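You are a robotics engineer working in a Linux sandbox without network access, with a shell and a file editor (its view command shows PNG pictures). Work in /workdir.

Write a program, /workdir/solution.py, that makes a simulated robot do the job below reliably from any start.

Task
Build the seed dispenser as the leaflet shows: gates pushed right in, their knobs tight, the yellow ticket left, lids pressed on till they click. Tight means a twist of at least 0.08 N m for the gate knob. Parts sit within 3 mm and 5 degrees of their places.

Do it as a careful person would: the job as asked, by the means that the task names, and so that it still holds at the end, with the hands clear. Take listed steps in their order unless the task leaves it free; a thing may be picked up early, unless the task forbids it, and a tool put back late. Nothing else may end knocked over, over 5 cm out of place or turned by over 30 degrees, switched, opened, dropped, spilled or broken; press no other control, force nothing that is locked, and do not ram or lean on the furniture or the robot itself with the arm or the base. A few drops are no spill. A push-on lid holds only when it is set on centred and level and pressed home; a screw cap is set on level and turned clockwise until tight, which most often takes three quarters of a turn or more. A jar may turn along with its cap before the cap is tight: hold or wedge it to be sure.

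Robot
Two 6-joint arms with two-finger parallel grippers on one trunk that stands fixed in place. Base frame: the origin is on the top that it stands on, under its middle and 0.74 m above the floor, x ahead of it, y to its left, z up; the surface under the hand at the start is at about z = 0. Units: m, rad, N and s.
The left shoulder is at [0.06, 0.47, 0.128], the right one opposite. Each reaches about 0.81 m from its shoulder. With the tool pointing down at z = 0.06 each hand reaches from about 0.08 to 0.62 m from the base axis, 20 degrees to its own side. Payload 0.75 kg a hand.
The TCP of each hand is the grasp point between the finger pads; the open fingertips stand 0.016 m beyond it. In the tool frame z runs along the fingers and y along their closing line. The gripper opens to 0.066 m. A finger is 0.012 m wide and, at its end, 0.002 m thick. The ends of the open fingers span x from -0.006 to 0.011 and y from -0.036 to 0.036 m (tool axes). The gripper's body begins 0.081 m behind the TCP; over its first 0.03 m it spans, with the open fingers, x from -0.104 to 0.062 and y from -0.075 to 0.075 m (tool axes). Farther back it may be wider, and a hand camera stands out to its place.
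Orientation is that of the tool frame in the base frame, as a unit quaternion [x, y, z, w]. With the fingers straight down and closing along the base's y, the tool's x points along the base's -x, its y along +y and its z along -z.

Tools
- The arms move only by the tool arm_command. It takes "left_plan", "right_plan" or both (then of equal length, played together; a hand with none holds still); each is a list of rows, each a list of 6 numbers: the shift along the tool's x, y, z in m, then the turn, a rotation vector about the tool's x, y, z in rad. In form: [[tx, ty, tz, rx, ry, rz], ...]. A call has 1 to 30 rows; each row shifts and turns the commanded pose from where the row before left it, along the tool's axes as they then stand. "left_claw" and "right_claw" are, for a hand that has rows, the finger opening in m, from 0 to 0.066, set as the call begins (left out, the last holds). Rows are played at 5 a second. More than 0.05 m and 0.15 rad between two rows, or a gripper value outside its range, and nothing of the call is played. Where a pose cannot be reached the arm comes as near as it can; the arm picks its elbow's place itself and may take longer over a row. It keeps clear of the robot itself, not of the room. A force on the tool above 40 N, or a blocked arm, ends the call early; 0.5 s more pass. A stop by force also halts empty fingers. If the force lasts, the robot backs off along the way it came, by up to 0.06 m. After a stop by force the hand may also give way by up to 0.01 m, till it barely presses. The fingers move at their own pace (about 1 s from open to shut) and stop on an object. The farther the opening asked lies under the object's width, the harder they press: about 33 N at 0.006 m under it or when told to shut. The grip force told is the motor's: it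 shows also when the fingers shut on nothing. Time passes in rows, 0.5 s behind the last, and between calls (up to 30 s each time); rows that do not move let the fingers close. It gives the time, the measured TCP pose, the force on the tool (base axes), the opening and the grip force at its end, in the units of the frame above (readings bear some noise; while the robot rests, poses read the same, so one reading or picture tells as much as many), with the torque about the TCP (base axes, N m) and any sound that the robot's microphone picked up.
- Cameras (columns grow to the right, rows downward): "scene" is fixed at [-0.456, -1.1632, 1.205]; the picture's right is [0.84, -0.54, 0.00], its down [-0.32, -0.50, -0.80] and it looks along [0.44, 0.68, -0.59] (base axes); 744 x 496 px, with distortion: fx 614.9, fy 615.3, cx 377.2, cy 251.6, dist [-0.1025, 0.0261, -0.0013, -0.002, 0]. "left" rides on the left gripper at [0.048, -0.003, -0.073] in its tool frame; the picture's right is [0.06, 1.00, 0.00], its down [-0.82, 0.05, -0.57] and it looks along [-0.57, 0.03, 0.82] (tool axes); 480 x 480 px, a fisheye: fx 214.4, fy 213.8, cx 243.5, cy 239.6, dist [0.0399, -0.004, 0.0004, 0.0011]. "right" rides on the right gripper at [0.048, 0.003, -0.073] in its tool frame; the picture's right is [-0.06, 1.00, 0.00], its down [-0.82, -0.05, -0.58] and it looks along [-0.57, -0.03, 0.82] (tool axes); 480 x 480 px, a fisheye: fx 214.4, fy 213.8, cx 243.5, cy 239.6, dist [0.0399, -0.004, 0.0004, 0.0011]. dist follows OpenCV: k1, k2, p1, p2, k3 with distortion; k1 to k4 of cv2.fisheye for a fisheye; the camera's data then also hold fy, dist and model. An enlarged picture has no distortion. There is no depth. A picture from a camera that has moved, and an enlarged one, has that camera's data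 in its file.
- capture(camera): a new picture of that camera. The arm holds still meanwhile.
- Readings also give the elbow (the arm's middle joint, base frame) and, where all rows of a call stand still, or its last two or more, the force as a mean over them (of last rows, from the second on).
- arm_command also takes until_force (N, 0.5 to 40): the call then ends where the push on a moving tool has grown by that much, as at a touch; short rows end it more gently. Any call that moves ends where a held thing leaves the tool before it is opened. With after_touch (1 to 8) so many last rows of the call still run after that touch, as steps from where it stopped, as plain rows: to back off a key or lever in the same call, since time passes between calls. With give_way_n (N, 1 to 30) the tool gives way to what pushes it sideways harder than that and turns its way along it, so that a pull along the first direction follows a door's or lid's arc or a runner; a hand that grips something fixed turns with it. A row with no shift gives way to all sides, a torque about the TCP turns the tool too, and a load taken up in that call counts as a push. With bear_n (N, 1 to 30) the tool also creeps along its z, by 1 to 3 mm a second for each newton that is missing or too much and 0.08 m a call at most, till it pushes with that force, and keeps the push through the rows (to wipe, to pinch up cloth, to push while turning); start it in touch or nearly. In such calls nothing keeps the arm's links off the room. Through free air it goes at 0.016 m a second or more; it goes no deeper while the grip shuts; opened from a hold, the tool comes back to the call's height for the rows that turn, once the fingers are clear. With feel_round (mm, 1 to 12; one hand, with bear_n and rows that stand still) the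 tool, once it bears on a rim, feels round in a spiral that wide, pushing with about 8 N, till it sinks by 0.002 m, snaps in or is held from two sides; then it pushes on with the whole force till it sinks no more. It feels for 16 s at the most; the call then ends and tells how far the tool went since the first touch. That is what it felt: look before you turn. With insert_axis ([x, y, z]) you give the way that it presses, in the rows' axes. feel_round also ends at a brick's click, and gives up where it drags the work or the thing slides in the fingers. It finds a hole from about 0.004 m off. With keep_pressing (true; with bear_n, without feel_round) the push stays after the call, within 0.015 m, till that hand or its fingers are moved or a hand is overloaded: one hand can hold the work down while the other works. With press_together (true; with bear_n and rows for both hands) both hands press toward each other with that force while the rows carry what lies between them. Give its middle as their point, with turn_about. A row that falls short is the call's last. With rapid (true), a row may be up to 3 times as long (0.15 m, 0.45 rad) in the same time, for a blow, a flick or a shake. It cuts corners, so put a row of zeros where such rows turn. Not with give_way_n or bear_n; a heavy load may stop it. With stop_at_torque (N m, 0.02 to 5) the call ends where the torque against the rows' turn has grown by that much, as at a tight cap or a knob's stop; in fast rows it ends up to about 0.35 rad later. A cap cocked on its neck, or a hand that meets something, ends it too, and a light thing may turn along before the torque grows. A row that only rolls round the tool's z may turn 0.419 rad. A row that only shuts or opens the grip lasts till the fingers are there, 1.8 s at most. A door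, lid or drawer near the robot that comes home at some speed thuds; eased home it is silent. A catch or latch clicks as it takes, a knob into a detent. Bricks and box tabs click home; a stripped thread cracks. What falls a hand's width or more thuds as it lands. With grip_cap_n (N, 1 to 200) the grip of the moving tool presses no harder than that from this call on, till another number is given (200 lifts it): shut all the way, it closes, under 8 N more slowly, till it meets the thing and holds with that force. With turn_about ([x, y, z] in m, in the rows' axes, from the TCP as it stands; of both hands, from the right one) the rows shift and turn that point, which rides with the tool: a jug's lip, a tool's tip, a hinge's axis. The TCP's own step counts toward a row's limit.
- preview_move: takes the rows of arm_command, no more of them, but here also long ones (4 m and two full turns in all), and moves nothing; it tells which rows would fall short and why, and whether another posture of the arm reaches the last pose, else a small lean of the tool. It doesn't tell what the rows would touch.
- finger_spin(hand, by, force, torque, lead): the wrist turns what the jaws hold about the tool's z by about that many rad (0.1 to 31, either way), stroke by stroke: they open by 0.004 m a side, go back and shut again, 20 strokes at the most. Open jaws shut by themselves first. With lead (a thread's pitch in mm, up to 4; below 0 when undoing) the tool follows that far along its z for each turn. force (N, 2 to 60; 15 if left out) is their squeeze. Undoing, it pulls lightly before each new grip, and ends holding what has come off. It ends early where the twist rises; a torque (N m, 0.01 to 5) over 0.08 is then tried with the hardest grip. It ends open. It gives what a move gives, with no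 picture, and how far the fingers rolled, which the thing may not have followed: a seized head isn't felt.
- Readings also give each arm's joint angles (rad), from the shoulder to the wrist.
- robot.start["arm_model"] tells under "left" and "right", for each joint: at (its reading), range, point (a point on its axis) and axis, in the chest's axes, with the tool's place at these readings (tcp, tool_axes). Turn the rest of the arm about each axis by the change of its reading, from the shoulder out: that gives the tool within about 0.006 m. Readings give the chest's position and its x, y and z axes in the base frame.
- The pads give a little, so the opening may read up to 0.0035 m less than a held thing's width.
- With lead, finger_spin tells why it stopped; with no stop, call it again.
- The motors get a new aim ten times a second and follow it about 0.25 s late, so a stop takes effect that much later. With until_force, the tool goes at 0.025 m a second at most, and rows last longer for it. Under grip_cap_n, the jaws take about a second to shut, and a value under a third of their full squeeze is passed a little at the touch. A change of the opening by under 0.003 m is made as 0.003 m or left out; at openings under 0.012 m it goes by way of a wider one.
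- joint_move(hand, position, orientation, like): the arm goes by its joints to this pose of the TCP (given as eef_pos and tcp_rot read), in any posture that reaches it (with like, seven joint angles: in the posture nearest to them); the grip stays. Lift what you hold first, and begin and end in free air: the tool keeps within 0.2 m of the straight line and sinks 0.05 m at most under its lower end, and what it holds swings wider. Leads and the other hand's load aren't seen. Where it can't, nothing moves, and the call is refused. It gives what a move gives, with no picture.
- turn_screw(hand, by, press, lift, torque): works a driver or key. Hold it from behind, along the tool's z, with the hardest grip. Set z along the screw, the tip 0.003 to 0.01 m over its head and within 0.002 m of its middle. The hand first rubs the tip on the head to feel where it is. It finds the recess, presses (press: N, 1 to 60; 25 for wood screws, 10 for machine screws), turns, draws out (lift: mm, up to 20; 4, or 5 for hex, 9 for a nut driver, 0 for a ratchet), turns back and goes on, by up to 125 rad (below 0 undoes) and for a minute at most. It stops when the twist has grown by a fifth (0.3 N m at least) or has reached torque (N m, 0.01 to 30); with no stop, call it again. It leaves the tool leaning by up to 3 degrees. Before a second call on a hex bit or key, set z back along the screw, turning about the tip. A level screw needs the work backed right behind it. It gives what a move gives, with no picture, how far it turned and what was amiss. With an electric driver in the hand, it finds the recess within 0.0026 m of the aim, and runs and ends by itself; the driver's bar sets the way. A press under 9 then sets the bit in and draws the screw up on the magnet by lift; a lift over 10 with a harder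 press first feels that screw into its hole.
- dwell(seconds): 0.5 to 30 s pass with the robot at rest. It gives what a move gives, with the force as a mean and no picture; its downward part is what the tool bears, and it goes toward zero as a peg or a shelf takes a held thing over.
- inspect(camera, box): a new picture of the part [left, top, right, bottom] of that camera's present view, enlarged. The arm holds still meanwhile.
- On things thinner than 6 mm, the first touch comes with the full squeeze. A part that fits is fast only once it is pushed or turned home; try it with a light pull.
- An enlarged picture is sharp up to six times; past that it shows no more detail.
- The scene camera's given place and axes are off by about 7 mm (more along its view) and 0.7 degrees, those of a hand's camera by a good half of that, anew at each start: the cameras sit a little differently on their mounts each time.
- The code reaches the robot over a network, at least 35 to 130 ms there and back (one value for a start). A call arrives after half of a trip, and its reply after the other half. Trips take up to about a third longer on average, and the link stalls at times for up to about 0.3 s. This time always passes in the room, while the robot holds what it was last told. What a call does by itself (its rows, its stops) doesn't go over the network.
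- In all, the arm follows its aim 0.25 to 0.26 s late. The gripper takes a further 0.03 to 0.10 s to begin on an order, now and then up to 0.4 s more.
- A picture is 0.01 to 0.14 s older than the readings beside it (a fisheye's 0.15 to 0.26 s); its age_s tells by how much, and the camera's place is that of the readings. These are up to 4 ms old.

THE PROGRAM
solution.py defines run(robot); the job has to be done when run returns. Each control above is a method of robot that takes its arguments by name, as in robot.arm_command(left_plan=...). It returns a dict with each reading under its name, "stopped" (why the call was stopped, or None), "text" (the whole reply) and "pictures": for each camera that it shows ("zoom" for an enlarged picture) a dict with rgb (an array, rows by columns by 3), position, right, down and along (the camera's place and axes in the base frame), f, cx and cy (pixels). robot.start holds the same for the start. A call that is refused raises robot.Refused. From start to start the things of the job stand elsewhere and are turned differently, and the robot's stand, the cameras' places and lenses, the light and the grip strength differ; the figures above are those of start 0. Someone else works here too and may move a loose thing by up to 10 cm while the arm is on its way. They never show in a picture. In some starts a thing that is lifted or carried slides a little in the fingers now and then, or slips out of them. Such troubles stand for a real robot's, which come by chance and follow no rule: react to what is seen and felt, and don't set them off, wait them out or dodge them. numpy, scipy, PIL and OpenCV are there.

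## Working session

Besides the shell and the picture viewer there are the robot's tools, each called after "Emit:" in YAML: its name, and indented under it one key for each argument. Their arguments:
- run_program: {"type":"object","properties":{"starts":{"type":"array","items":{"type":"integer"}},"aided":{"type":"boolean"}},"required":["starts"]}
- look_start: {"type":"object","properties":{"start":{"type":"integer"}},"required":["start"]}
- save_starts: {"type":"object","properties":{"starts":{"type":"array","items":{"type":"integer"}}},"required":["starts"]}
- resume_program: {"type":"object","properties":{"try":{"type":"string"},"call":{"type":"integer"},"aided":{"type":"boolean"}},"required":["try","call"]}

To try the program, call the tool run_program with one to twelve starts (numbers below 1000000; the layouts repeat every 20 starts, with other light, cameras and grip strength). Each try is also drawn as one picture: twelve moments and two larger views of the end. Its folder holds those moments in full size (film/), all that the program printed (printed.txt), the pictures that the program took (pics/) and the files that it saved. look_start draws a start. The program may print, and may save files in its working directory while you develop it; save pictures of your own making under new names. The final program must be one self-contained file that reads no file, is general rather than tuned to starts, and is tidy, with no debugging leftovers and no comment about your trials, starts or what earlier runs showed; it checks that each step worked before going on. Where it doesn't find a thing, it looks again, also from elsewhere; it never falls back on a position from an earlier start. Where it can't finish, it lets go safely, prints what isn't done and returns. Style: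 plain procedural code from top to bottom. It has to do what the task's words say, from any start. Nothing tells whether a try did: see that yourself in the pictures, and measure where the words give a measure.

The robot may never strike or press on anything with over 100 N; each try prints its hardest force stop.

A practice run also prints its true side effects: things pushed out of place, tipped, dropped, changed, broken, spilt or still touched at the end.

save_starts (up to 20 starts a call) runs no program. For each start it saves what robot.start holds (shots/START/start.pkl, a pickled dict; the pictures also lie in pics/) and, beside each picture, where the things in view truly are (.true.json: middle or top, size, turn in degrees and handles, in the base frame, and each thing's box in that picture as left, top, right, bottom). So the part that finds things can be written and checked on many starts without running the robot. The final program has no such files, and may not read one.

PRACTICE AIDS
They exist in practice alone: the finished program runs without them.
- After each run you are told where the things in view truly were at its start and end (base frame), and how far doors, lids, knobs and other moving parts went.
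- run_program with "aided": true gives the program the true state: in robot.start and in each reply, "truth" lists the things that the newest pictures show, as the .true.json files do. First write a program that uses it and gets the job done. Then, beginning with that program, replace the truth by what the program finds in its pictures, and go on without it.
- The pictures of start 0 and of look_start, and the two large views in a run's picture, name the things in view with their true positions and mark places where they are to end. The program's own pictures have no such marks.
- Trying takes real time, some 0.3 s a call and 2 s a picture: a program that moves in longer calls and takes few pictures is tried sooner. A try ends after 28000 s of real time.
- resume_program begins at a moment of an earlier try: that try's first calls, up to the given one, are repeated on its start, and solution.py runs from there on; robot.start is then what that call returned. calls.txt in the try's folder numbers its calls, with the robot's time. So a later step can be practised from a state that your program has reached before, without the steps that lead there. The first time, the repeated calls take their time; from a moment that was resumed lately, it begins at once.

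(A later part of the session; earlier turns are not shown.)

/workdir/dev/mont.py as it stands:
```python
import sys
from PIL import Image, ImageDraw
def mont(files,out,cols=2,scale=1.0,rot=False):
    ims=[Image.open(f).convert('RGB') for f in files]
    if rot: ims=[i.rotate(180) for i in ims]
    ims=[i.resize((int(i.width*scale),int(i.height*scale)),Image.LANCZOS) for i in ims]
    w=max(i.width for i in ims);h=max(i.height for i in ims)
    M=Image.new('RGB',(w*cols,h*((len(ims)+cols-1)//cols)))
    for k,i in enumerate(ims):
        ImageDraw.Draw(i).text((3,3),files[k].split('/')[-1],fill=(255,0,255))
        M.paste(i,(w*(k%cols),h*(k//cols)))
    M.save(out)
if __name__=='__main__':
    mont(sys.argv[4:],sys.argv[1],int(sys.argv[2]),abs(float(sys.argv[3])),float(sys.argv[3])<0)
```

```bash
cd /workdir; ls runs/030_start0; ls shots | head -30; for s in 0 2 3 4 5 6 7 8 9 10 11 12; do echo "== $s"; grep -v "^$" runs/030_start$s/printed.txt | head -30; done
```

```text
calls.txt
film
film.png
log.txt
moves.pkl
ov
ph
pics
printed.txt
solution.py
0
1
10
11
12
13
14
15
16
17
18
19
2
3
4
5
6
7
8
9
== 0
[163] ENDED BY Trouble("can't find the knob")
[163] END mounted 0 real 350 cpu 34
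== 2
[315] spout: the fingers missed the spout
[932] pane: the pane is not in its place
[938] pane: no hand can take the pane
[944] pane: no hand can take the pane
[950] pane: no hand can take the pane
[956] pane: no hand can take the pane
[959] pane: no hand can take the pane
[959] ENDED BY Trouble('the pane could not be mounted')
[959] END mounted 13 real 1604 cpu 93
== 3
[173] pan: the pan is not in its place
[226] grid: the grid is not where it was
[311] grid: the grid is not in its place
[332] grid: the left arm has no free way
[335] grid: the left arm has no free way
[338] grid: the left arm has no free way
[341] grid: the left arm has no free way
[341] ENDED BY Trouble('the grid could not be mounted')
[341] END mounted 3 real 603 cpu 52
== 4
[522] knob: the knob has left the fingers
[634] knob: can't find the knob
[682] knob: the dispenser is not where it was
[802] knob: can't find the foot
[922] knob: can't find the foot
[1042] knob: can't find the foot
[1042] ENDED BY Trouble('the knob could not be mounted')
[1042] END mounted 9 real 2348 cpu 304
== 5
[1050] ticket: the ticket is not in its place
[1056] ticket: no hand can take the ticket
[1062] ticket: no hand can take the ticket
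[1068] ticket: no hand can take the ticket
[1073] ticket: no hand can take the ticket
[1076] ticket: no hand can take the ticket
[1076] ENDED BY Trouble('the ticket could not be mounted')
[1076] END mounted 16 real 1818 cpu 109
== 6
[699] hopper: the hopper is not where it was
[740] hopper: the left arm was stopped: stopped in row 5 (left hand): the held thing left the tool; the commanded pose is now the measured one
[838] hopper: can't find the hopper
[934] hopper: can't find the hopper
[1030] hopper: can't find the hopper
[1126] hopper: can't find the hopper
[1126] ENDED BY Trouble('the hopper could not be mounted')
[1126] END mounted 11 real 2199 cpu 292
== 7
[223] grid: the grid is not in its place
[242] grid: the left arm has no free way
[824] hopper: the hopper is not where it was
[832] hopper: no hand can take the hopper
[835] hopper: no hand can take the hopper
[838] hopper: no hand can take the hopper
[841] hopper: no hand can take the hopper
[844] hopper: no hand can take the hopper
[844] ENDED BY Trouble('the hopper could not be mounted')
[844] END mounted 12 real 1587 cpu 161
== 8
[263] spout: the fingers missed the spout
[969] ticket: the ticket is not in its place
[975] ticket: no hand can take the ticket
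[981] ticket: no hand can take the ticket
[986] ticket: no hand can take the ticket
[991] ticket: no hand can take the ticket
[994] ticket: no hand can take the ticket
[994] ENDED BY Trouble('the ticket could not be mounted')
[994] END mounted 15 real 1743 cpu 106
== 9
[111] panel: the left arm was stopped: stopped in row 6 (left hand): the held thing left the tool; the commanded pose is now the measured one
[189] panel: the panel is not where it was
[206] panel: the panel is not where it was
[234] panel: the panel is not where it was
[259] panel: the panel is not where it was
[285] panel: the panel is not where it was
[285] ENDED BY Trouble('the panel could not be mounted')
[285] END mounted 1 real 471 cpu 38
== 10
[1081] END mounted 19 real 1920 cpu 121
== 11
[209] pan: the pan is not where it was
[374] spout: the fingers missed the spout
[391] spout: the fingers missed the spout
[408] spout: the fingers missed the spout
[1095] lid: no hand can take the lid
[1101] lid: no hand can take the lid
[1106] lid: no hand can take the lid
[1111] lid: no hand can take the lid
[1116] lid: no hand can take the lid
[1119] lid: no hand can take the lid
[1119] ENDED BY Trouble('the lid could not be mounted')
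[1119] END mounted 18 real 2233 cpu 288
== 12
[143] pan: the pan is not where it was
[229] grid: the grid is not in its place
[249] grid: the left arm has no free way
[1107] END mounted 19 real 1949 cpu 127
```

View /workdir/start0/pics/000_scene.png

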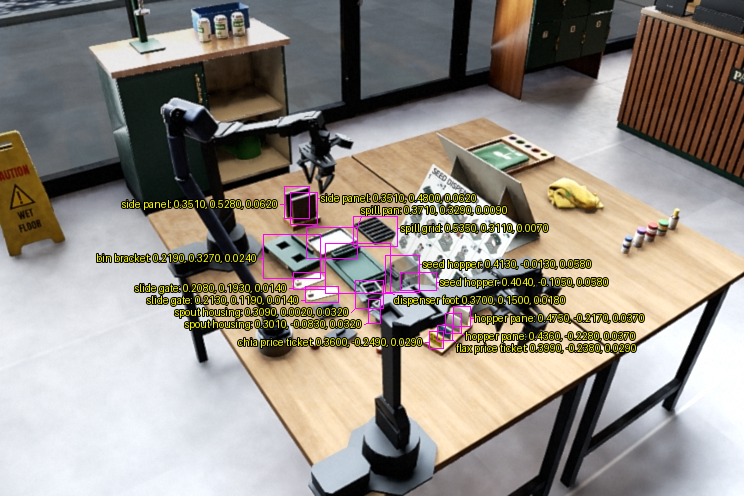

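```bash
cd /workdir/runs; grep -n -B14 -A3 "fingers missed" 030_start2/log.txt | cut -c1-200; grep -n -B8 -A3 "fingers missed" 030_start11/log.txt | cut -c1-200; grep -h -A8 "GRASP.*spout" 030_start*/log.txt | grep -E "GRASP|opening" | cut -c1-150
```

```text
349-[279 334s] STEP spout -1
350-[280 340s] GRASP right spout 1 grip [ 0.  0. 57.] yaw 0 tilt 0 [352. -64.  -0.   0.  -0.   8.]
351-[282 347s]   accept #184 r spout 1 m=0.65 n=763 d [-0.3  0.   0.3  0.  -0.1 -0. ] sd [1.6 1.5 1.1 0.3 0.3 0.6]
352-[284 349s]   accept #185 r spout 1 m=0.68 n=733 d [-0.   0.3  0.   0.   0.  -0. ] sd [0.8 0.8 0.3 0.2 0.2 0.5]
353-[290 355s]   opening 47.8 grip 32.4
354-[292 357s]   accept #186 r spout 1 m=0.68 n=699 d [-0.2  0.1  0.1  0.1  0.  -0.1] sd [2.6 1.1 1.6 1.  2.  1. ]
355-[292 357s]   in hand [ 0.  -0.  -2.3 -0.1 -0.2  0.1]
356-[292 357s] PUT right spout 1 [315. -25.   0.   0.   0.   0.]
357-[294 359s]   accept #187 r spout 1 m=0.67 n=699 d [-0. -0.  0.  0.  0. -0.] sd [1.5 0.4 1.  0.4 1.2 0.4]
358-[294 359s]   in hand [ 0.  -0.  -2.3 -0.1 -0.2  0.1]
359-[302 367s]   accept #188 r spout 1 m=0.66 n=758 d [ 0.  -0.5  0.2  0.  -0.1 -0. ] sd [2.8 2.9 0.5 0.2 0.2 2.1]
360-[303 371s] GRASP left spout 1 grip [ 0.  0. 58.] yaw 0 tilt 20 [315. -24.   0.   0.  -0.  -0.]
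361-[305 376s]   accept #189 l spout 1 m=0.67 n=704 d [ 0.3  0.7 -0.2  0.1 -0.1 -0.1] sd [1.7 1.5 1.  0.3 0.3 0.6]
362-[307 378s]   accept #190 l spout 1 m=0.68 n=657 d [ 0.  -0.2 -0.  -0.  -0.   0. ] sd [0.8 0.8 0.3 0.2 0.2 0.5]
363:[315 386s] PRINT spout: the fingers missed the spout
364-[315 386s] RECOVER {'left': ([], 0.055), 'right': ([], 0.0658)} set()
365-[315 386s] CHECKPOINT trouble call 315 real 512 cpu 29
366-[320 392s] GRASP left spout 1 grip [ 0.  0. 58.] yaw 0 tilt 20 [315. -24.   0.   0.  -0.  -1.]
464-[361 489s]   accept #280 l spout 1 m=0.55 n=736 d [-0.6  2.2  0.4  0.4  0.  -0.2] sd [1.5 1.5 1.5 1.2 1.2 1.2]
465-[361 489s]   accept #281 r spout 1 m=0.56 n=555 d [ 0.2  0.2 -0.7  0.   0.2  0. ] sd [0.4 0.5 0.5 0.5 0.4 0.4]
466-[361 489s]   LOOK spout 1 True go 0.6 aside [ 0.6 -0.2  0. ] turn [-0.1 -0.1  0.1]
467-[361 489s] CHECKPOINT done spout -1 call 361 real 645 cpu 46
468-[361 489s] STEP spout 1
469-[362 496s] GRASP left spout 2 grip [ 0.  0. 58.] yaw -90 tilt 20 [305. -87.  -0.   0.   0.  -1.]
470-[364 501s]   accept #282 l spout 2 m=0.64 n=698 d [-0.8  1.  -0.   0.   0.2 -0. ] sd [1.5 1.4 1.  0.3 0.3 0.5]
471-[366 503s]   accept #283 l spout 2 m=0.64 n=661 d [-0.4 -0.1  0.  -0.  -0.  -0. ] sd [0.8 0.8 0.3 0.2 0.2 0.5]
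472:[374 510s] PRINT spout: the fingers missed the spout
473-[374 510s] RECOVER {'left': ([], 0.0549), 'right': ([], 0.0661)} set()
474-[374 510s] CHECKPOINT trouble call 374 real 663 cpu 47
475-[379 516s] GRASP left spout 2 grip [ 0.  0. 58.] yaw -90 tilt 20 [305. -87.  -0.   0.   0.  -1.]
476-[381 518s]   accept #284 l spout 2 m=0.64 n=669 d [-1.   0.9  0.3 -0.1 -0.1 -0.6] sd [0.8 0.8 0.2 0.2 0.2 0.5]
477-[383 520s]   accept #285 l spout 2 m=0.66 n=642 d [-0.2 -0.1 -0.2 -0.  -0.  -0.1] sd [0.8 0.8 0.2 0.1 0.2 0.5]
478:[391 528s] PRINT spout: the fingers missed the spout
479-[391 528s] RECOVER {'left': ([], 0.0549), 'right': ([], 0.0661)} set()
480-[391 528s] CHECKPOINT trouble call 391 real 678 cpu 47
481-[396 534s] GRASP left spout 2 grip [ 0.  0. 58.] yaw -90 tilt 20 [304. -86.  -0.   0.   0.  -2.]
482-[398 536s]   accept #286 l spout 2 m=0.62 n=669 d [-0.3  1.   0.1 -0.  -0.   0.4] sd [0.8 0.8 0.2 0.1 0.1 0.5]
483-[400 537s]   accept #287 l spout 2 m=0.64 n=665 d [-0.3  0.4 -0.   0.  -0.   0. ] sd [0.8 0.8 0.2 0.1 0.1 0.5]
484:[408 546s] PRINT spout: the fingers missed the spout
485-[408 546s] RECOVER {'left': ([], 0.0549), 'right': ([], 0.0661)} set()
486-[408 546s] CHECKPOINT trouble call 408 real 693 cpu 48
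487-[413 552s] GRASP left spout 2 grip [ 0.  0. 58.] yaw -90 tilt 20 [303. -85.  -0.   0.   0.  -1.]
[280 350s] GRASP left spout 2 grip [ 0.  0. 58.] yaw 0 tilt 10 [310. -17.  -0.   0.  -0.  11.]
[290 363s]   opening 48.0 grip 26.9
[315 399s] GRASP right spout 1 grip [ 0.  0. 57.] yaw 0 tilt 0 [311. -98.  -0.   0.  -0.  -1.]
[325 411s]   opening 48.0 grip 27.0
[338 428s] GRASP left spout 1 grip [ 0.  0. 57.] yaw 0 tilt 0 [266.   1.   0.   0.  -0.   0.]
[348 442s]   opening 48.0 grip 26.8
[328 449s] GRASP left spout 1 grip [ 0.  0. 57.] yaw 0 tilt 0 [312.  -9.   0.   0.   0. -10.]
[337 460s]   opening 47.9 grip 33.2
[362 496s] GRASP left spout 2 grip [ 0.  0. 58.] yaw -90 tilt 20 [305. -87.  -0.   0.   0.  -1.]
[379 516s] GRASP left spout 2 grip [ 0.  0. 58.] yaw -90 tilt 20 [305. -87.  -0.   0.   0.  -1.]
[396 534s] GRASP left spout 2 grip [ 0.  0. 58.] yaw -90 tilt 20 [304. -86.  -0.   0.   0.  -2.]
[413 552s] GRASP left spout 2 grip [ 0.  0. 58.] yaw -90 tilt 20 [303. -85.  -0.   0.   0.  -1.]
[425 563s]   opening 47.9 grip 32.8
[315 408s] GRASP left spout 2 grip [ 0.  0. 58.] yaw -90 tilt 10 [375. -14.  -0.   0.  -0.  11.]
[325 420s]   opening 47.8 grip 33.1
[350 455s] GRASP right spout 1 grip [ 0.  0. 57.] yaw 0 tilt 0 [ 371. -114.    0.    0.   -0.    1.]
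[360 467s]   opening 47.8 grip 33.3
[373 486s] GRASP left spout 1 grip [ 0.  0. 57.] yaw 0 tilt 0 [165.  24.   0.   0.   0.  -0.]
[383 499s]   opening 47.8 grip 32.8
[280 340s] GRASP right spout 1 grip [ 0.  0. 57.] yaw 0 tilt 0 [352. -64.  -0.   0.  -0.   8.]
[290 355s]   opening 47.8 grip 32.4
[303 371s] GRASP left spout 1 grip [ 0.  0. 58.] yaw 0 tilt 20 [315. -24.   0.   0.  -0.  -0.]
[320 392s] GRASP left spout 1 grip [ 0.  0. 58.] yaw 0 tilt 20 [315. -24.   0.   0.  -0.  -1.]
[330 401s]   opening 47.8 grip 31.7
[355 436s] GRASP right spout 2 grip [ 0.  0. 57.] yaw 0 tilt 0 [ 355. -180.   -0.    0.   -0.    9.]
[367 449s]   opening 47.8 grip 31.8
[380 469s] GRASP left spout 2 grip [ 0.  0. 57.] yaw 0 tilt 0 [165.  25.   0.   0.  -0.   0.]
[390 482s]   opening 47.8 grip 32.1
[264 335s] GRASP right spout 1 grip [ 0.  0. 57.] yaw 0 tilt 0 [ 359. -164.    0.    0.   -0.    3.]
[274 347s]   opening 48.0 grip 26.6
[287 367s] GRASP left spout 1 grip [ 0.  0. 58.] yaw -90 tilt 20 [291.   1.   0.  -0.  -0.  30.]
[297 381s]   opening 48.0 grip 27.0
[323 419s] GRASP right spout 2 grip [ 0.  0. 58.] yaw 90 tilt 10 [372. -64.  -0.   0.  -0.   3.]
[334 437s]   opening 48.0 grip 26.9
[347 458s] GRASP left spout 2 grip [ 0.  0. 58.] yaw 0 tilt 10 [292.  25.   0.   0.   0. -30.]
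[357 471s]   opening 48.0 grip 26.4
[285 344s] GRASP right spout 2 grip [ 0.  0. 57.] yaw 0 tilt 0 [369. -67.  -0.   0.  -0.  17.]
[295 356s]   opening 47.7 grip 32.8
[308 374s] GRASP left spout 2 grip [ 0.  0. 58.] yaw 0 tilt 20 [291. -25.   0.   0.   0.  -0.]
[318 387s]   opening 47.7 grip 32.9
[343 422s] GRASP right spout 1 grip [ 0.  0. 57.] yaw 0 tilt 0 [ 386. -152.    0.    0.   -0.   -3.]
[353 434s]   opening 47.7 grip 33.2
[366 453s] GRASP left spout 1 grip [ 0.  0. 58.] yaw 0 tilt 10 [289. -26.   0.   0.   0.  -0.]
[376 466s]   opening 47.7 grip 33.1
[263 328s] GRASP right spout 1 grip [ 0.  0. 57.] yaw 0 tilt 0 [ 360. -175.    0.   -0.   -0.   15.]
[273 340s]   opening 47.8 grip 32.9
[286 361s] GRASP left spout 1 grip [ 0.  0. 58.] yaw -90 tilt 20 [190.  25.  -0.  -0.   0.  60.]
[297 374s]   opening 47.8 grip 32.8
[323 413s] GRASP right spout 2 grip [ 0.  0. 57.] yaw 0 tilt 0 [370. -76.  -0.   0.  -0.   1.]
[332 425s]   opening 47.8 grip 32.5
[345 445s] GRASP left spout 2 grip [ 0.  0. 57.] yaw 0 tilt 0 [190.  25.  -0.  -0.  -0.  -0.]
[355 458s]   opening 47.8 grip 32.9
[307 383s] GRASP right spout 2 grip [ 0.  0. 57.] yaw 0 tilt 0 [386. -61.  -0.   0.  -0. -23.]
[317 395s]   opening 47.9 grip 26.6
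[330 411s] GRASP left spout 2 grip [ 0.  0. 58.] yaw 0 tilt 20 [315. -49.   0.  -0.   0. -30.]
[342 426s]   opening 47.9 grip 25.8
[367 461s] GRASP right spout 1 grip [ 0.  0. 57.] yaw 0 tilt 0 [ 370. -176.    0.   -0.   -0.   -4.]
[376 472s]   opening 47.9 grip 27.1
[389 491s] GRASP left spout 1 grip [ 0.  0. 57.] yaw 0 tilt 0 [166.  26.   0.  -0.   0.   0.]
[399 503s]   opening 47.9 grip 27.2
[251 336s] GRASP left spout 2 grip [ 0.  0. 59.] yaw 0 tilt 30 [370. -41.  -0.   0.  -0.   4.]
[268 357s] GRASP left spout 2 grip [ 0.  0. 59.] yaw 0 tilt 30 [369. -41.  -0.   0.  -0.   4.]
[277 366s]   opening 47.9 grip 33.1
[302 403s] GRASP right spout 1 grip [ 0.  0. 57.] yaw 0 tilt 0 [ 372. -129.    0.    0.   -0.    5.]
[312 416s]   opening 47.9 grip 33.1
[325 437s] GRASP left spout 1 grip [ 0.  0. 57.] yaw 0 tilt 0 [165.  51.   0.   0.  -0.  30.]
[335 450s]   opening 47.9 grip 32.4
```

```bash
cd /workdir/runs; sed -n 305,320p 030_start2/calls.txt | cut -c1-300; head -5 030_start2/calls.txt | cut -c1-300; ls 030_start2/film 030_start2/pics | head -30
```

```text
305 376.5 s inspect
306 378.2 s arm_command
307 378.2 s inspect
308 379.1 s arm_command
309 380.0 s arm_command
310 381.2 s arm_command
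311 381.9 s arm_command
312 382.7 s arm_command
313 383.5 s arm_command
314 385.2 s arm_command
315 385.9 s arm_command
316 387.1 s arm_command
317 388.2 s arm_command
318 389.0 s arm_command
319 390.6 s arm_command
320 391.7 s arm_command
1 3.2 s arm_command
2 4.2 s arm_command
3 4.9 s arm_command
4 4.9 s inspect
5 6.4 s arm_command
030_start2/film:
00_0s.png
01_35s.png
02_88s.png
03_142s.png
04_203s.png
05_318s.png
06_443s.png
07_681s.png
08_796s.png
09_932s.png
10_1147s.png
11_1314s.png

030_start2/pics:
000_left.json
000_left.png
000_right.json
000_right.png
000_scene.json
000_scene.png
004_zoom.json
004_zoom.png
008_zoom.json
008_zoom.png
015_zoom.json
015_zoom.png
018_zoom.json
018_zoom.png
023_zoom.json
```

```bash
cd /workdir/runs; grep -n -B6 -A2 "is not where it was" 030_start11/log.txt 030_start12/log.txt 030_start3/log.txt | cut -c1-220
```

```text
030_start11/log.txt-278-[204 271s]   LOOK panel 2 True go 0.7 aside [0.7 0.6 0. ] turn [ 0.  -0.1 -0.1]
030_start11/log.txt-279-[204 271s] CHECKPOINT done panel 1 call 204 real 371 cpu 28
030_start11/log.txt-280-[204 271s] STEP pan 0
030_start11/log.txt-281-[205 278s] GRASP left pan grip [49.  0. 12.] yaw -90 tilt 0 [363. 348.   0.  -0.  -0.  86.]
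030_start11/log.txt-282-[207 282s]   accept #198 l pan m=0.78 n=379 d [ 0.5 -0.9  0.5 -0.   0.2 -0.1] sd [1.2 1.6 1.  0.3 0.3 0.5]
030_start11/log.txt-283-[209 284s]   NO MATCH #199 l ['pan'] (np.float64(0.11), 372)
030_start11/log.txt:284:[209 284s] PRINT pan: the pan is not where it was
030_start11/log.txt-285-[209 284s] RECOVER {'left': ([], 0.0182), 'right': ([], 0.0661)} {'pan'}
030_start11/log.txt-286-[209 284s] CHECKPOINT trouble call 209 real 385 cpu 30
--
030_start12/log.txt-162-[138 169s]   LOOK panel 2 True go 0.1 aside [ 1.8 -0.6  0. ] turn [-0.2 -0.4 -0.2]
030_start12/log.txt-163-[138 169s] CHECKPOINT done panel 1 call 138 real 234 cpu 12
030_start12/log.txt-164-[138 169s] STEP pan 0
030_start12/log.txt-165-[139 175s] GRASP left pan grip [-49.   0.  12.] yaw 90 tilt 0 [418. 361.   0.  -0.   0.  82.]
030_start12/log.txt-166-[141 179s]   accept #101 l pan m=0.79 n=374 d [ 0.8 -1.1  0.3 -0.1 -0.  -0.1] sd [1.3 1.6 1.  0.3 0.3 0.5]
030_start12/log.txt-167-[143 181s]   NO MATCH #102 l ['pan'] (np.float64(0.1), 366)
030_start12/log.txt:168:[143 181s] PRINT pan: the pan is not where it was
030_start12/log.txt-169-[143 181s] RECOVER {'left': ([], 0.018), 'right': ([], 0.0661)} {'pan'}
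030_start12/log.txt-170-[143 181s] CHECKPOINT trouble call 143 real 246 cpu 13
--
030_start3/log.txt-248-[221 279s]   LOOK pan True go -0.4 aside [-1.4  0.3  0. ] turn [-0.2  0.7 -0.1]
030_start3/log.txt-249-[221 279s] CHECKPOINT done pan 0 call 221 real 376 cpu 16
030_start3/log.txt-250-[221 279s] STEP grid 0
030_start3/log.txt-251-[222 285s] GRASP left grid grip [0. 0. 9.] yaw 0 tilt 20 [634. 257.  -0.  -0.  -0.   3.]
030_start3/log.txt-252-[224 290s]   accept #134 l grid m=0.55 n=1154 d [-0.2 -0.  -0.4 -0.2  0.1 -0.1] sd [1.3 1.4 1.1 0.3 0.3 0.5]
030_start3/log.txt-253-[226 292s]   NO MATCH #135 l ['grid'] (np.float64(0.03), 1052)
030_start3/log.txt:254:[226 292s] PRINT grid: the grid is not where it was
030_start3/log.txt-255-[226 292s] RECOVER {'left': ([], 0.0585), 'right': ([], 0.066)} {'grid'}
030_start3/log.txt-256-[226 292s] CHECKPOINT trouble call 226 real 389 cpu 17
```

```bash
cd /workdir/runs; awk '/STEP grid/,/PRINT grid/' 030_start7/log.txt | cut -c1-200; awk '/STEP grid/,/PRINT grid/' 030_start12/log.txt | tail -32| cut -c1-200
```

```text
[185 218s] STEP grid 0
[186 224s] GRASP left grid grip [0. 0. 9.] yaw 0 tilt 20 [616. 244.  -0.  -0.  -0.   6.]
[188 231s]   accept #127 l grid m=0.57 n=1152 d [ 0.2  0.4 -0.2 -0.1 -0.1 -0.1] sd [1.3 1.4 1.1 0.3 0.3 0.6]
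[190 233s]   accept #128 l grid m=0.58 n=1069 d [-0.1  0.  -0.1 -0.1 -0.  -0. ] sd [0.8 0.8 0.3 0.2 0.2 0.5]
[196 239s]   opening 46.9 grip 26.8
[198 241s]   accept #129 l grid m=0.55 n=923 d [ 1.4 -0.3  0.9 -0.  -0.4  0.1] sd [1.6 0.4 1.6 1.  2.  1. ]
[198 241s]   in hand [-0.  -0.2 -1.5 -0.  -0.3 -0.1]
[198 241s] CHECKPOINT holding grid call 198 real 331 cpu 16
[199 245s]     mv go 124.0 aside [ 0.5 -1.4  0. ] turn [1.  0.8 0.1] F [5.0, -4.9, -0.5] M [-0.11, -0.01, -0.04] e [-0.1 -1.5  0.4  0.1 -0.3 -0.2] op 46.9
[200 245s]   accept #130 l foot m=0.58 n=1487 d [-0.8  0.2  0.1 -0.1  0.1  0.1] sd [1.3 1.3 0.9 0.3 0.3 0.3]
[200 245s]   accept #131 l pan m=0.72 n=426 d [-0.7  0.3  0.7  0.   0.4 -0.2] sd [0.5 0.5 0.5 0.5 0.4 0.4]
[200 245s]   accept #132 l grid m=0.54 n=925 d [-0.  -0.  -0.1  0.   0.2  0. ] sd [0.2 0.2 0.3 0.3 0.3 0.3]
[200 245s]   LOOK grid True go 123.3 aside [ 1.  -1.7  0. ] turn [1.  0.5 0.3]
[201 246s]     mv go 130.3 aside [-1.2 -1.1  0. ] turn [ 0.4  0.4 -0.1] F [4.2, -6.1, 0.0] M [0.04, 0.01, 0.02] e [-0.3 -1.5  0.5  0.1 -0.5 -0.2] op 46.9
[202 249s]     mv go 42.2 aside [-0.7 -0.1  0. ] turn [-0.1  0.1 -0.3] F [0.5, -0.4, 1.8] M [0.05, 0.15, 0.04] e [-0.3  0.3  0.4 -0.3 -0.5  0.4] op 46.9
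[205 257s]   accept #133 l foot m=0.62 n=935 d [ 0.5 -0.8  0.1 -0.3 -0.1  0. ] sd [1.  1.  0.6 0.2 0.2 0.5]
[205 257s]   accept #134 l pan m=0.71 n=218 d [-0.2  0.3 -0.6  0.   0.6  0.1] sd [0.5 0.6 0.6 0.6 0.5 0.5]
[205 257s]   accept #135 r foot m=0.47 n=969 d [-0.1  0.6  1.4  0.1 -0.2  0. ] sd [1.3 1.4 1.2 0.3 0.3 0.4]
[205 257s]   accept #136 r pan m=0.60 n=292 d [-0.3  0.3 -0.9  0.   0.   0.2] sd [0.5 0.5 0.4 0.5 0.3 0.3]
[205 257s]   accept #137 l grid m=0.49 n=924 d [-0.   0.  -0.2 -0.   0.3 -0. ] sd [1.  0.2 1.  0.4 1.2 0.4]
[205 257s]   accept #138 r grid m=0.60 n=806 d [-0.2  0.4 -0.6 -0.1  0.3  0. ] sd [0.4 0.4 0.4 0.3 0.4 0.3]
[205 257s]   LOOK grid True go 39.8 aside [-1.8  1.9  0. ] turn [ 0.1  0.2 -0.4]
[206 258s]     mv go 29.7 aside [ 1.3 -0.4  0. ] turn [-0.1 -0.1 -0. ] F [-0.2, 0.2, 1.4] M [0.1, 0.12, 0.05] e [-0.1  0.3  0.5 -0.3 -0.6  0.5] op 46.9
[207 259s]     mv go 23.9 aside [0.9 0.3 0. ] turn [-0.3 -0.2  0.1] F [0.8, -0.1, 1.7] M [0.08, 0.09, 0.07] e [ 0.   0.3  0.5 -0.3 -0.6  0.5] op 46.9
[209 259s]   accept #139 l foot m=0.60 n=703 d [-0.2  0.1 -1.  -0.  -0.3 -0.1] sd [0.3 0.3 0.3 0.2 0.2 0.2]
[209 259s]   accept #140 l pan m=0.64 n=322 d [-0.1 -0.2 -1.2 -0.2  0.  -0.1] sd [0.2 0.3 0.2 0.2 0.2 0.2]
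[209 259s]   accept #141 r foot m=0.49 n=859 d [ 0.3  0.4  0.2  0.2 -0.2  0.1] sd [0.4 0.3 0.3 0.1 0.2 0.2]
[209 259s]   accept #142 r pan m=0.60 n=229 d [-0.1  0.3 -0.2  0.  -0.1  0.2] sd [0.3 0.3 0.2 0.2 0.2 0.2]
[209 259s]   accept #143 l grid m=0.48 n=924 d [ 0.1  0.   0.3  0.  -0.1  0. ] sd [0.2 0.1 0.2 0.2 0.2 0.2]
[209 259s]   accept #144 r grid m=0.58 n=811 d [-0.3  0.2 -0.6  0.1  0.1  0. ] sd [0.3 0.3 0.2 0.2 0.2 0.2]
[209 259s]   LOOK grid True go 24.7 aside [1.  0.3 0. ] turn [-0.2 -0.1  0.1]
[210 260s]     mv go 19.3 aside [0.3 1.3 0. ] turn [-0.1 -0.   0.2] F [-0.5, -0.1, 0.7] M [0.09, 0.13, 0.06] e [ 0.2  0.4  0.4 -0.4 -0.5  0.5] op 46.9
[211 261s]     mv go 18.3 aside [-0.3  0.4  0. ] turn [-0.1 -0.2  0.4] F [-1.4, 1.2, 0.5] M [0.06, 0.05, 0.02] e [ 0.1  0.5  0.  -0.1 -0.5  0.2] op 46.9
[212 262s]     mv go 15.6 aside [-0.5  0.   0. ] turn [-0.1 -0.1  0.4] F [-0.8, 1.4, 0.6] M [0.07, 0.14, 0.03] e [ 0.1  0.5 -0.  -0.1 -0.5 -0.2] op 46.9
[213 262s]     mv go 14.9 aside [ 0.2 -0.4  0. ] turn [-0.1 -0.2  0.3] F [-0.5, 1.4, 1.8] M [0.05, 0.1, 0.06] e [-0.1  0.5 -0.   0.  -0.5 -0.3] op 46.9
[214 263s]     mv go 14.3 aside [ 0.8 -1.1  0. ] turn [-0.4 -0.4  0.2] F [-0.3, 0.6, 5.5] M [-0.13, 0.02, 0.0] e [-0.1  0.7  0.3 -0.  -0.5 -0.1] op 46.9
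[215 264s]     mv go 8.0 aside [-0.5  0.1  0. ] turn [-0.1 -0.1 -0. ] F [0.5, 0.8, 1.8] M [0.1, 0.04, 0.01] e [-0.1  0.5  0.2 -0.  -0.4 -0.1] op 46.9
[215 264s] ENTER grid True go 8.0 aside [-0.5  0.1  0. ] turn [-0.1 -0.1 -0. ]
[215 264s] ENTER grid True go 8.0 aside [-0.5  0.1  0. ] turn [-0.1 -0.1 -0. ]
[216 265s]     mv go 1.5 aside [ 0.6 -0.6  0. ] turn [-0.1 -0.3 -0.1] F [-1.6, -0.1, 4.5] M [0.15, -0.02, 0.11] e [-0.2  0.7  0.2  0.2 -0.2 -0.1] op 46.9
[217 266s]     mv go 1.2 aside [ 1.  -0.7  0. ] turn [-0.2 -0.5 -0.1] F [-1.3, 0.4, 9.5] M [0.3, 0.14, 0.14] e [-0.2  0.8  0.3  0.3 -0.3 -0.2] op 46.9
[218 267s]     mv go 1.3 aside [ 1.  -0.7  0. ] turn [-0.1 -0.5  0. ] F [-1.9, 1.8, 1.4] M [-0.29, 0.06, -0.07] e [-0.   0.  -0.   0.2 -0.3 -0.4] op 46.9
[223 271s]   accept #145 l foot m=0.57 n=887 d [ 0.1 -0.4 -0.2 -0.   0.3 -0. ] sd [0.3 0.3 0.3 0.2 0.1 0.1]
[223 271s]   accept #146 l pan m=0.73 n=330 d [-0.2 -0.4 -0.2 -0.1  0.7 -0. ] sd [0.2 0.2 0.2 0.2 0.2 0.1]
[223 271s]   accept #147 r foot m=0.46 n=1066 d [ 0.2  0.1 -0.3  0.   0.   0.1] sd [0.3 0.3 0.2 0.1 0.1 0.1]
[223 271s]   accept #148 r pan m=0.60 n=358 d [-0.1 -0.1 -0.5  0.   0.2  0.2] sd [0.3 0.2 0.2 0.1 0.1 0.1]
[223 271s]   accept #149 l grid m=0.47 n=821 d [ 3.3  2.1 -1.8  1.1  0.4  0.2] sd [1.5 1.5 1.5 1.2 1.2 1.2]
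[223 271s]   accept #150 r grid m=0.59 n=736 d [-0.1  0.1 -0.   0.7 -0.3  0.1] sd [0.4 0.4 0.4 0.4 0.4 0.3]
[223 271s]   LOOK grid True go -0.4 aside [4.2 1.3 0. ] turn [ 1.3 -0.3  0.3]
[223 271s] PRINT grid: the grid is not in its place
[211 272s]   accept #134 r pan m=0.64 n=225 d [-0.1  0.  -0.2  0.1 -0.3  0.1] sd [0.5 0.5 0.4 0.5 0.3 0.3]
[211 272s]   accept #135 l grid m=0.48 n=830 d [-0.3 -0.1  0.  -0.2  0.4 -0. ] sd [1.  0.2 1.1 0.4 1.2 0.4]
[211 272s]   accept #136 r grid m=0.66 n=507 d [-0.3  0.1 -0.2 -0.   0.4 -0. ] sd [0.4 0.5 0.4 0.3 0.4 0.3]
[211 272s]   LOOK grid True go 44.0 aside [ 1.  -2.6  0. ] turn [-0.9 -0.8 -0.1]
[212 274s]     mv go 27.7 aside [-0.1  0.5  0. ] turn [ 0.1 -0.2 -0. ] F [-0.1, -0.1, 1.5] M [0.07, 0.04, 0.05] e [ 0.1  0.4  0.2 -0.2 -0.4  0.3] op 46.7
[213 275s]     mv go 23.6 aside [-0.1  0.4  0. ] turn [ 0.1 -0.2  0.1] F [0.1, -0.5, 0.7] M [0.08, 0.13, 0.01] e [ 0.3  0.5  0.2 -0.3 -0.5  0.2] op 46.7
[215 275s]   accept #137 l foot m=0.54 n=749 d [-0.2  0.2 -0.6  0.1 -0.2  0.1] sd [0.3 0.3 0.3 0.2 0.2 0.2]
[215 275s]   accept #138 l pan m=0.58 n=290 d [-0.2  0.  -0.6 -0.1  0.4 -0. ] sd [0.2 0.3 0.2 0.2 0.2 0.2]
[215 275s]   accept #139 r foot m=0.48 n=1011 d [ 0.2  0.1  0.  -0.   0.   0. ] sd [0.4 0.4 0.3 0.1 0.2 0.2]
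[215 275s]   accept #140 r pan m=0.69 n=176 d [ 0.1 -0.1 -0.1 -0.   0.   0. ] sd [0.3 0.4 0.3 0.2 0.2 0.2]
[215 275s]   accept #141 l grid m=0.44 n=831 d [ 0.3  0.1 -0.1  0.1 -0.1  0. ] sd [0.2 0.1 0.2 0.2 0.2 0.2]
[215 275s]   accept #142 r grid m=0.61 n=501 d [-0.1  0.1 -0.  -0.1  0.1  0.1] sd [0.3 0.4 0.3 0.2 0.2 0.2]
[215 275s]   LOOK grid True go 24.1 aside [0.1 0.4 0. ] turn [ 0.  -0.4  0.1]
[216 276s]     mv go 19.5 aside [ 0.8 -0.7  0. ] turn [-0.  -0.3  0.1] F [-0.4, -0.6, 0.5] M [0.02, 0.11, 0.07] e [ 0.3  0.3  0.4 -0.2 -0.4  0.1] op 46.7
[217 277s]     mv go 17.8 aside [0.1 0.3 0. ] turn [-0.  -0.3  0.2] F [-1.2, 0.9, 0.7] M [0.06, 0.06, 0.03] e [ 0.3  0.3  0.3 -0.1 -0.3 -0. ] op 46.7
[218 278s]     mv go 16.5 aside [-0.  -0.3  0. ] turn [ 0.1 -0.3 -0.2] F [0.5, 0.2, 1.2] M [0.07, 0.04, 0.02] e [ 0.2  0.4  0.3 -0.1 -0.3  0.3] op 46.7
[219 278s]     mv go 14.2 aside [-0.4  0.4  0. ] turn [ 0.2 -0.2 -0.1] F [1.0, -0.6, 2.5] M [0.07, 0.05, 0.04] e [ 0.1  0.4  0.3 -0.  -0.5  0.2] op 46.7
[220 279s]     mv go 11.6 aside [-0.6  0.2  0. ] turn [ 0.2 -0.1  0. ] F [-0.5, 0.1, 1.8] M [0.06, 0.08, 0.1] e [ 0.1  0.4  0.3 -0.1 -0.5  0.1] op 46.7
[221 280s]     mv go 8.8 aside [-0.4  0.3  0. ] turn [0.4 0.1 0. ] F [-1.3, 1.3, 1.4] M [0.11, 0.11, 0.07] e [ 0.1  0.3  0.1 -0.1 -0.7  0.2] op 46.7
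[221 280s] ENTER grid True go 8.8 aside [-0.4  0.3  0. ] turn [0.4 0.1 0. ]
[221 280s] ENTER grid True go 8.8 aside [-0.4  0.3  0. ] turn [0.4 0.1 0. ]
[222 281s]     mv go 1.7 aside [ 1.  -1.1  0. ] turn [-0.4 -0.2 -0.3] F [-1.1, 0.9, 3.6] M [0.23, -0.08, 0.12] e [ 0.2  0.5  0.2 -0.3 -0.2  0.5] op 46.7
[223 282s]     mv go 1.5 aside [ 1.2 -1.2  0. ] turn [-0.5 -0.3 -0.2] F [-1.2, 1.5, 5.3] M [0.33, -0.18, 0.15] e [ 0.2  0.7  0.3 -0.4 -0.4  0.5] op 46.7
[224 283s]     mv go 1.4 aside [ 1.2 -1.2  0. ] turn [-0.5 -0.3 -0.2] F [-1.3, 0.4, -0.1] M [-0.03, -0.12, -0.06] e [-0.   0.  -0.  -0.1 -0.3  0.2] op 46.7
[229 287s]   accept #143 l foot m=0.51 n=868 d [ 0.1 -0.4  0.3 -0.1 -0.  -0. ] sd [0.3 0.3 0.3 0.2 0.1 0.1]
[229 287s]   accept #144 l pan m=0.73 n=272 d [ 0.1  0.4 -0.8 -0.   0.6 -0.1] sd [0.2 0.2 0.2 0.2 0.2 0.2]
[229 287s]   accept #145 r foot m=0.45 n=1223 d [ 0.1  0.1  0.2 -0.1  0.2 -0. ] sd [0.3 0.4 0.3 0.1 0.1 0.1]
[229 287s]   accept #146 r pan m=0.65 n=276 d [ 0.  -0.1 -0.4  0.   0.2  0. ] sd [0.3 0.3 0.2 0.1 0.2 0.1]
[229 287s]   accept #147 l grid m=0.56 n=925 d [-2.8 -0.3  1.7 -0.3 -0.5 -0.4] sd [1.5 1.5 1.5 1.2 1.2 1.2]
[229 287s]   accept #148 r grid m=0.76 n=584 d [ 0.2 -1.1 -1.3  1.3 -0.   0.9] sd [0.4 0.4 0.4 0.4 0.3 0.3]
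[229 287s]   LOOK grid True go 2.1 aside [-1.1 -1.9  0. ] turn [ 0.1 -0.9  0. ]
[229 287s] PRINT grid: the grid is not in its place
```

```bash
cd /workdir; python dev/mont.py /tmp/a.png 4 0.8 runs/030_start11/ov/0198_* runs/030_start11/ov/0199_* runs/030_start3/ov/0134_* runs/030_start3/ov/0135_* runs/030_start7/ov/0149_* runs/030_start7/ov/0150_* runs/030_start12/ov/0147_* runs/030_start12/ov/0148_*; grep -A12 "pan is not where" runs/030_start11/log.txt | cut -c1-200;  grep -A14 "grid is not where" runs/030_start3/log.txt | cut -c1-200
```

```text
[209 284s] PRINT pan: the pan is not where it was
[209 284s] RECOVER {'left': ([], 0.0182), 'right': ([], 0.0661)} {'pan'}
[209 284s] CHECKPOINT trouble call 209 real 385 cpu 30
[216 293s]   accept #200 l foot m=0.58 n=1998 d [-0.1 -0.3 -0.1 -0.   0.1 -0.1] sd [2.  1.7 1.3 0.3 0.3 0.3]
[216 293s]   accept #201 l bracket m=0.45 n=814 d [-2.5  0.5  0.7  0.1  0.1  0.4] sd [1.  1.  0.9 0.2 0.2 0.2]
[216 293s]   NO MATCH #202 l ['rack', 'ticket 1'] (np.float64(0.27), 588)
[216 293s]   guesses ['0.53/1.0@417,333,86', '0.50/1.0@416,333,84', '0.43/0.9@420,333,89', '0.40/0.9@408,334,89', '0.33/1.0@396,353,175', '0.33/1.0@396,353,-4']
[217 293s]   accept #204 l pan m=0.77 n=532 d [ 0.   0.   1.4 -0.1  0.2  0. ] sd [30.1 30.1  0.7  0.2  0.2 15. ]
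[217 293s] SEARCH ['pan'] [364. 349.  86.] left []
[217 293s] GRASP left pan grip [49.  0. 12.] yaw -90 tilt 0 [418. 334.   0.  -0.   0.  86.]
[219 298s]   accept #205 l pan m=0.75 n=388 d [ 0.4  0.9  0.  -0.1  0.1  0.1] sd [1.3 1.4 0.9 0.3 0.3 0.6]
[221 299s]   accept #206 l pan m=0.73 n=362 d [ 0.2 -0.3  0.1 -0.1  0.1  0.2] sd [0.8 0.8 0.4 0.2 0.2 0.5]
[227 305s]   opening 2.5 grip 33.1
[226 292s] PRINT grid: the grid is not where it was
[226 292s] RECOVER {'left': ([], 0.0585), 'right': ([], 0.066)} {'grid'}
[226 292s] CHECKPOINT trouble call 226 real 389 cpu 17
[233 301s]   accept #136 l hopper 2 m=0.35 n=1534 d [ 0.1 -1.   1.2 -0.1  0.1  0.1] sd [2.4 1.8 1.9 0.3 0.3 0.4]
[233 301s]   NO MATCH #137 l ['hopper 1'] (np.float64(0.25), 1159)
[233 301s]   NO MATCH #138 l ['rack', 'ticket 1'] (np.float64(0.27), 393)
[233 301s]   guesses ['0.63/1.0@710,283,3', '0.53/1.0@710,261,4', '0.50/1.0@710,261,0', '0.49/1.0@707,304,2', '0.44/1.0@706,281,-5', '0.42/1.0@715,219,5']
[234 301s]   accept #140 l grid m=0.55 n=1241 d [ 0.   0.  -0.5 -0.2 -0.1 -0. ] sd [30.1 30.1  1.1  0.2  0.3 15. ]
[234 301s] SEARCH ['grid'] [634. 257.   3.] left []
[234 301s] GRASP left grid grip [-18.   0.  10.] yaw 0 tilt 30 [712. 283.  -0.  -0.  -0.   4.]
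[236 305s]   accept #141 l grid m=0.58 n=1110 d [-0.6 -0.4 -0.1 -0.1  0.   0. ] sd [1.5 1.6 1.1 0.3 0.3 0.6]
[238 307s]   accept #142 l grid m=0.57 n=1013 d [ 0.1 -0.2  0.2 -0.1  0.   0.1] sd [0.8 0.8 0.4 0.2 0.2 0.5]
[246 315s]   opening 46.8 grip 33.0
[248 317s]   accept #143 l grid m=0.55 n=829 d [-0.4 -0.   0.2  0.3  0.2 -0.1] sd [1.6 0.5 1.7 1.  2.  1. ]
[248 317s]   in hand [ 1.5 -0.  -0.4 -0.2  0.2  0.3]
```

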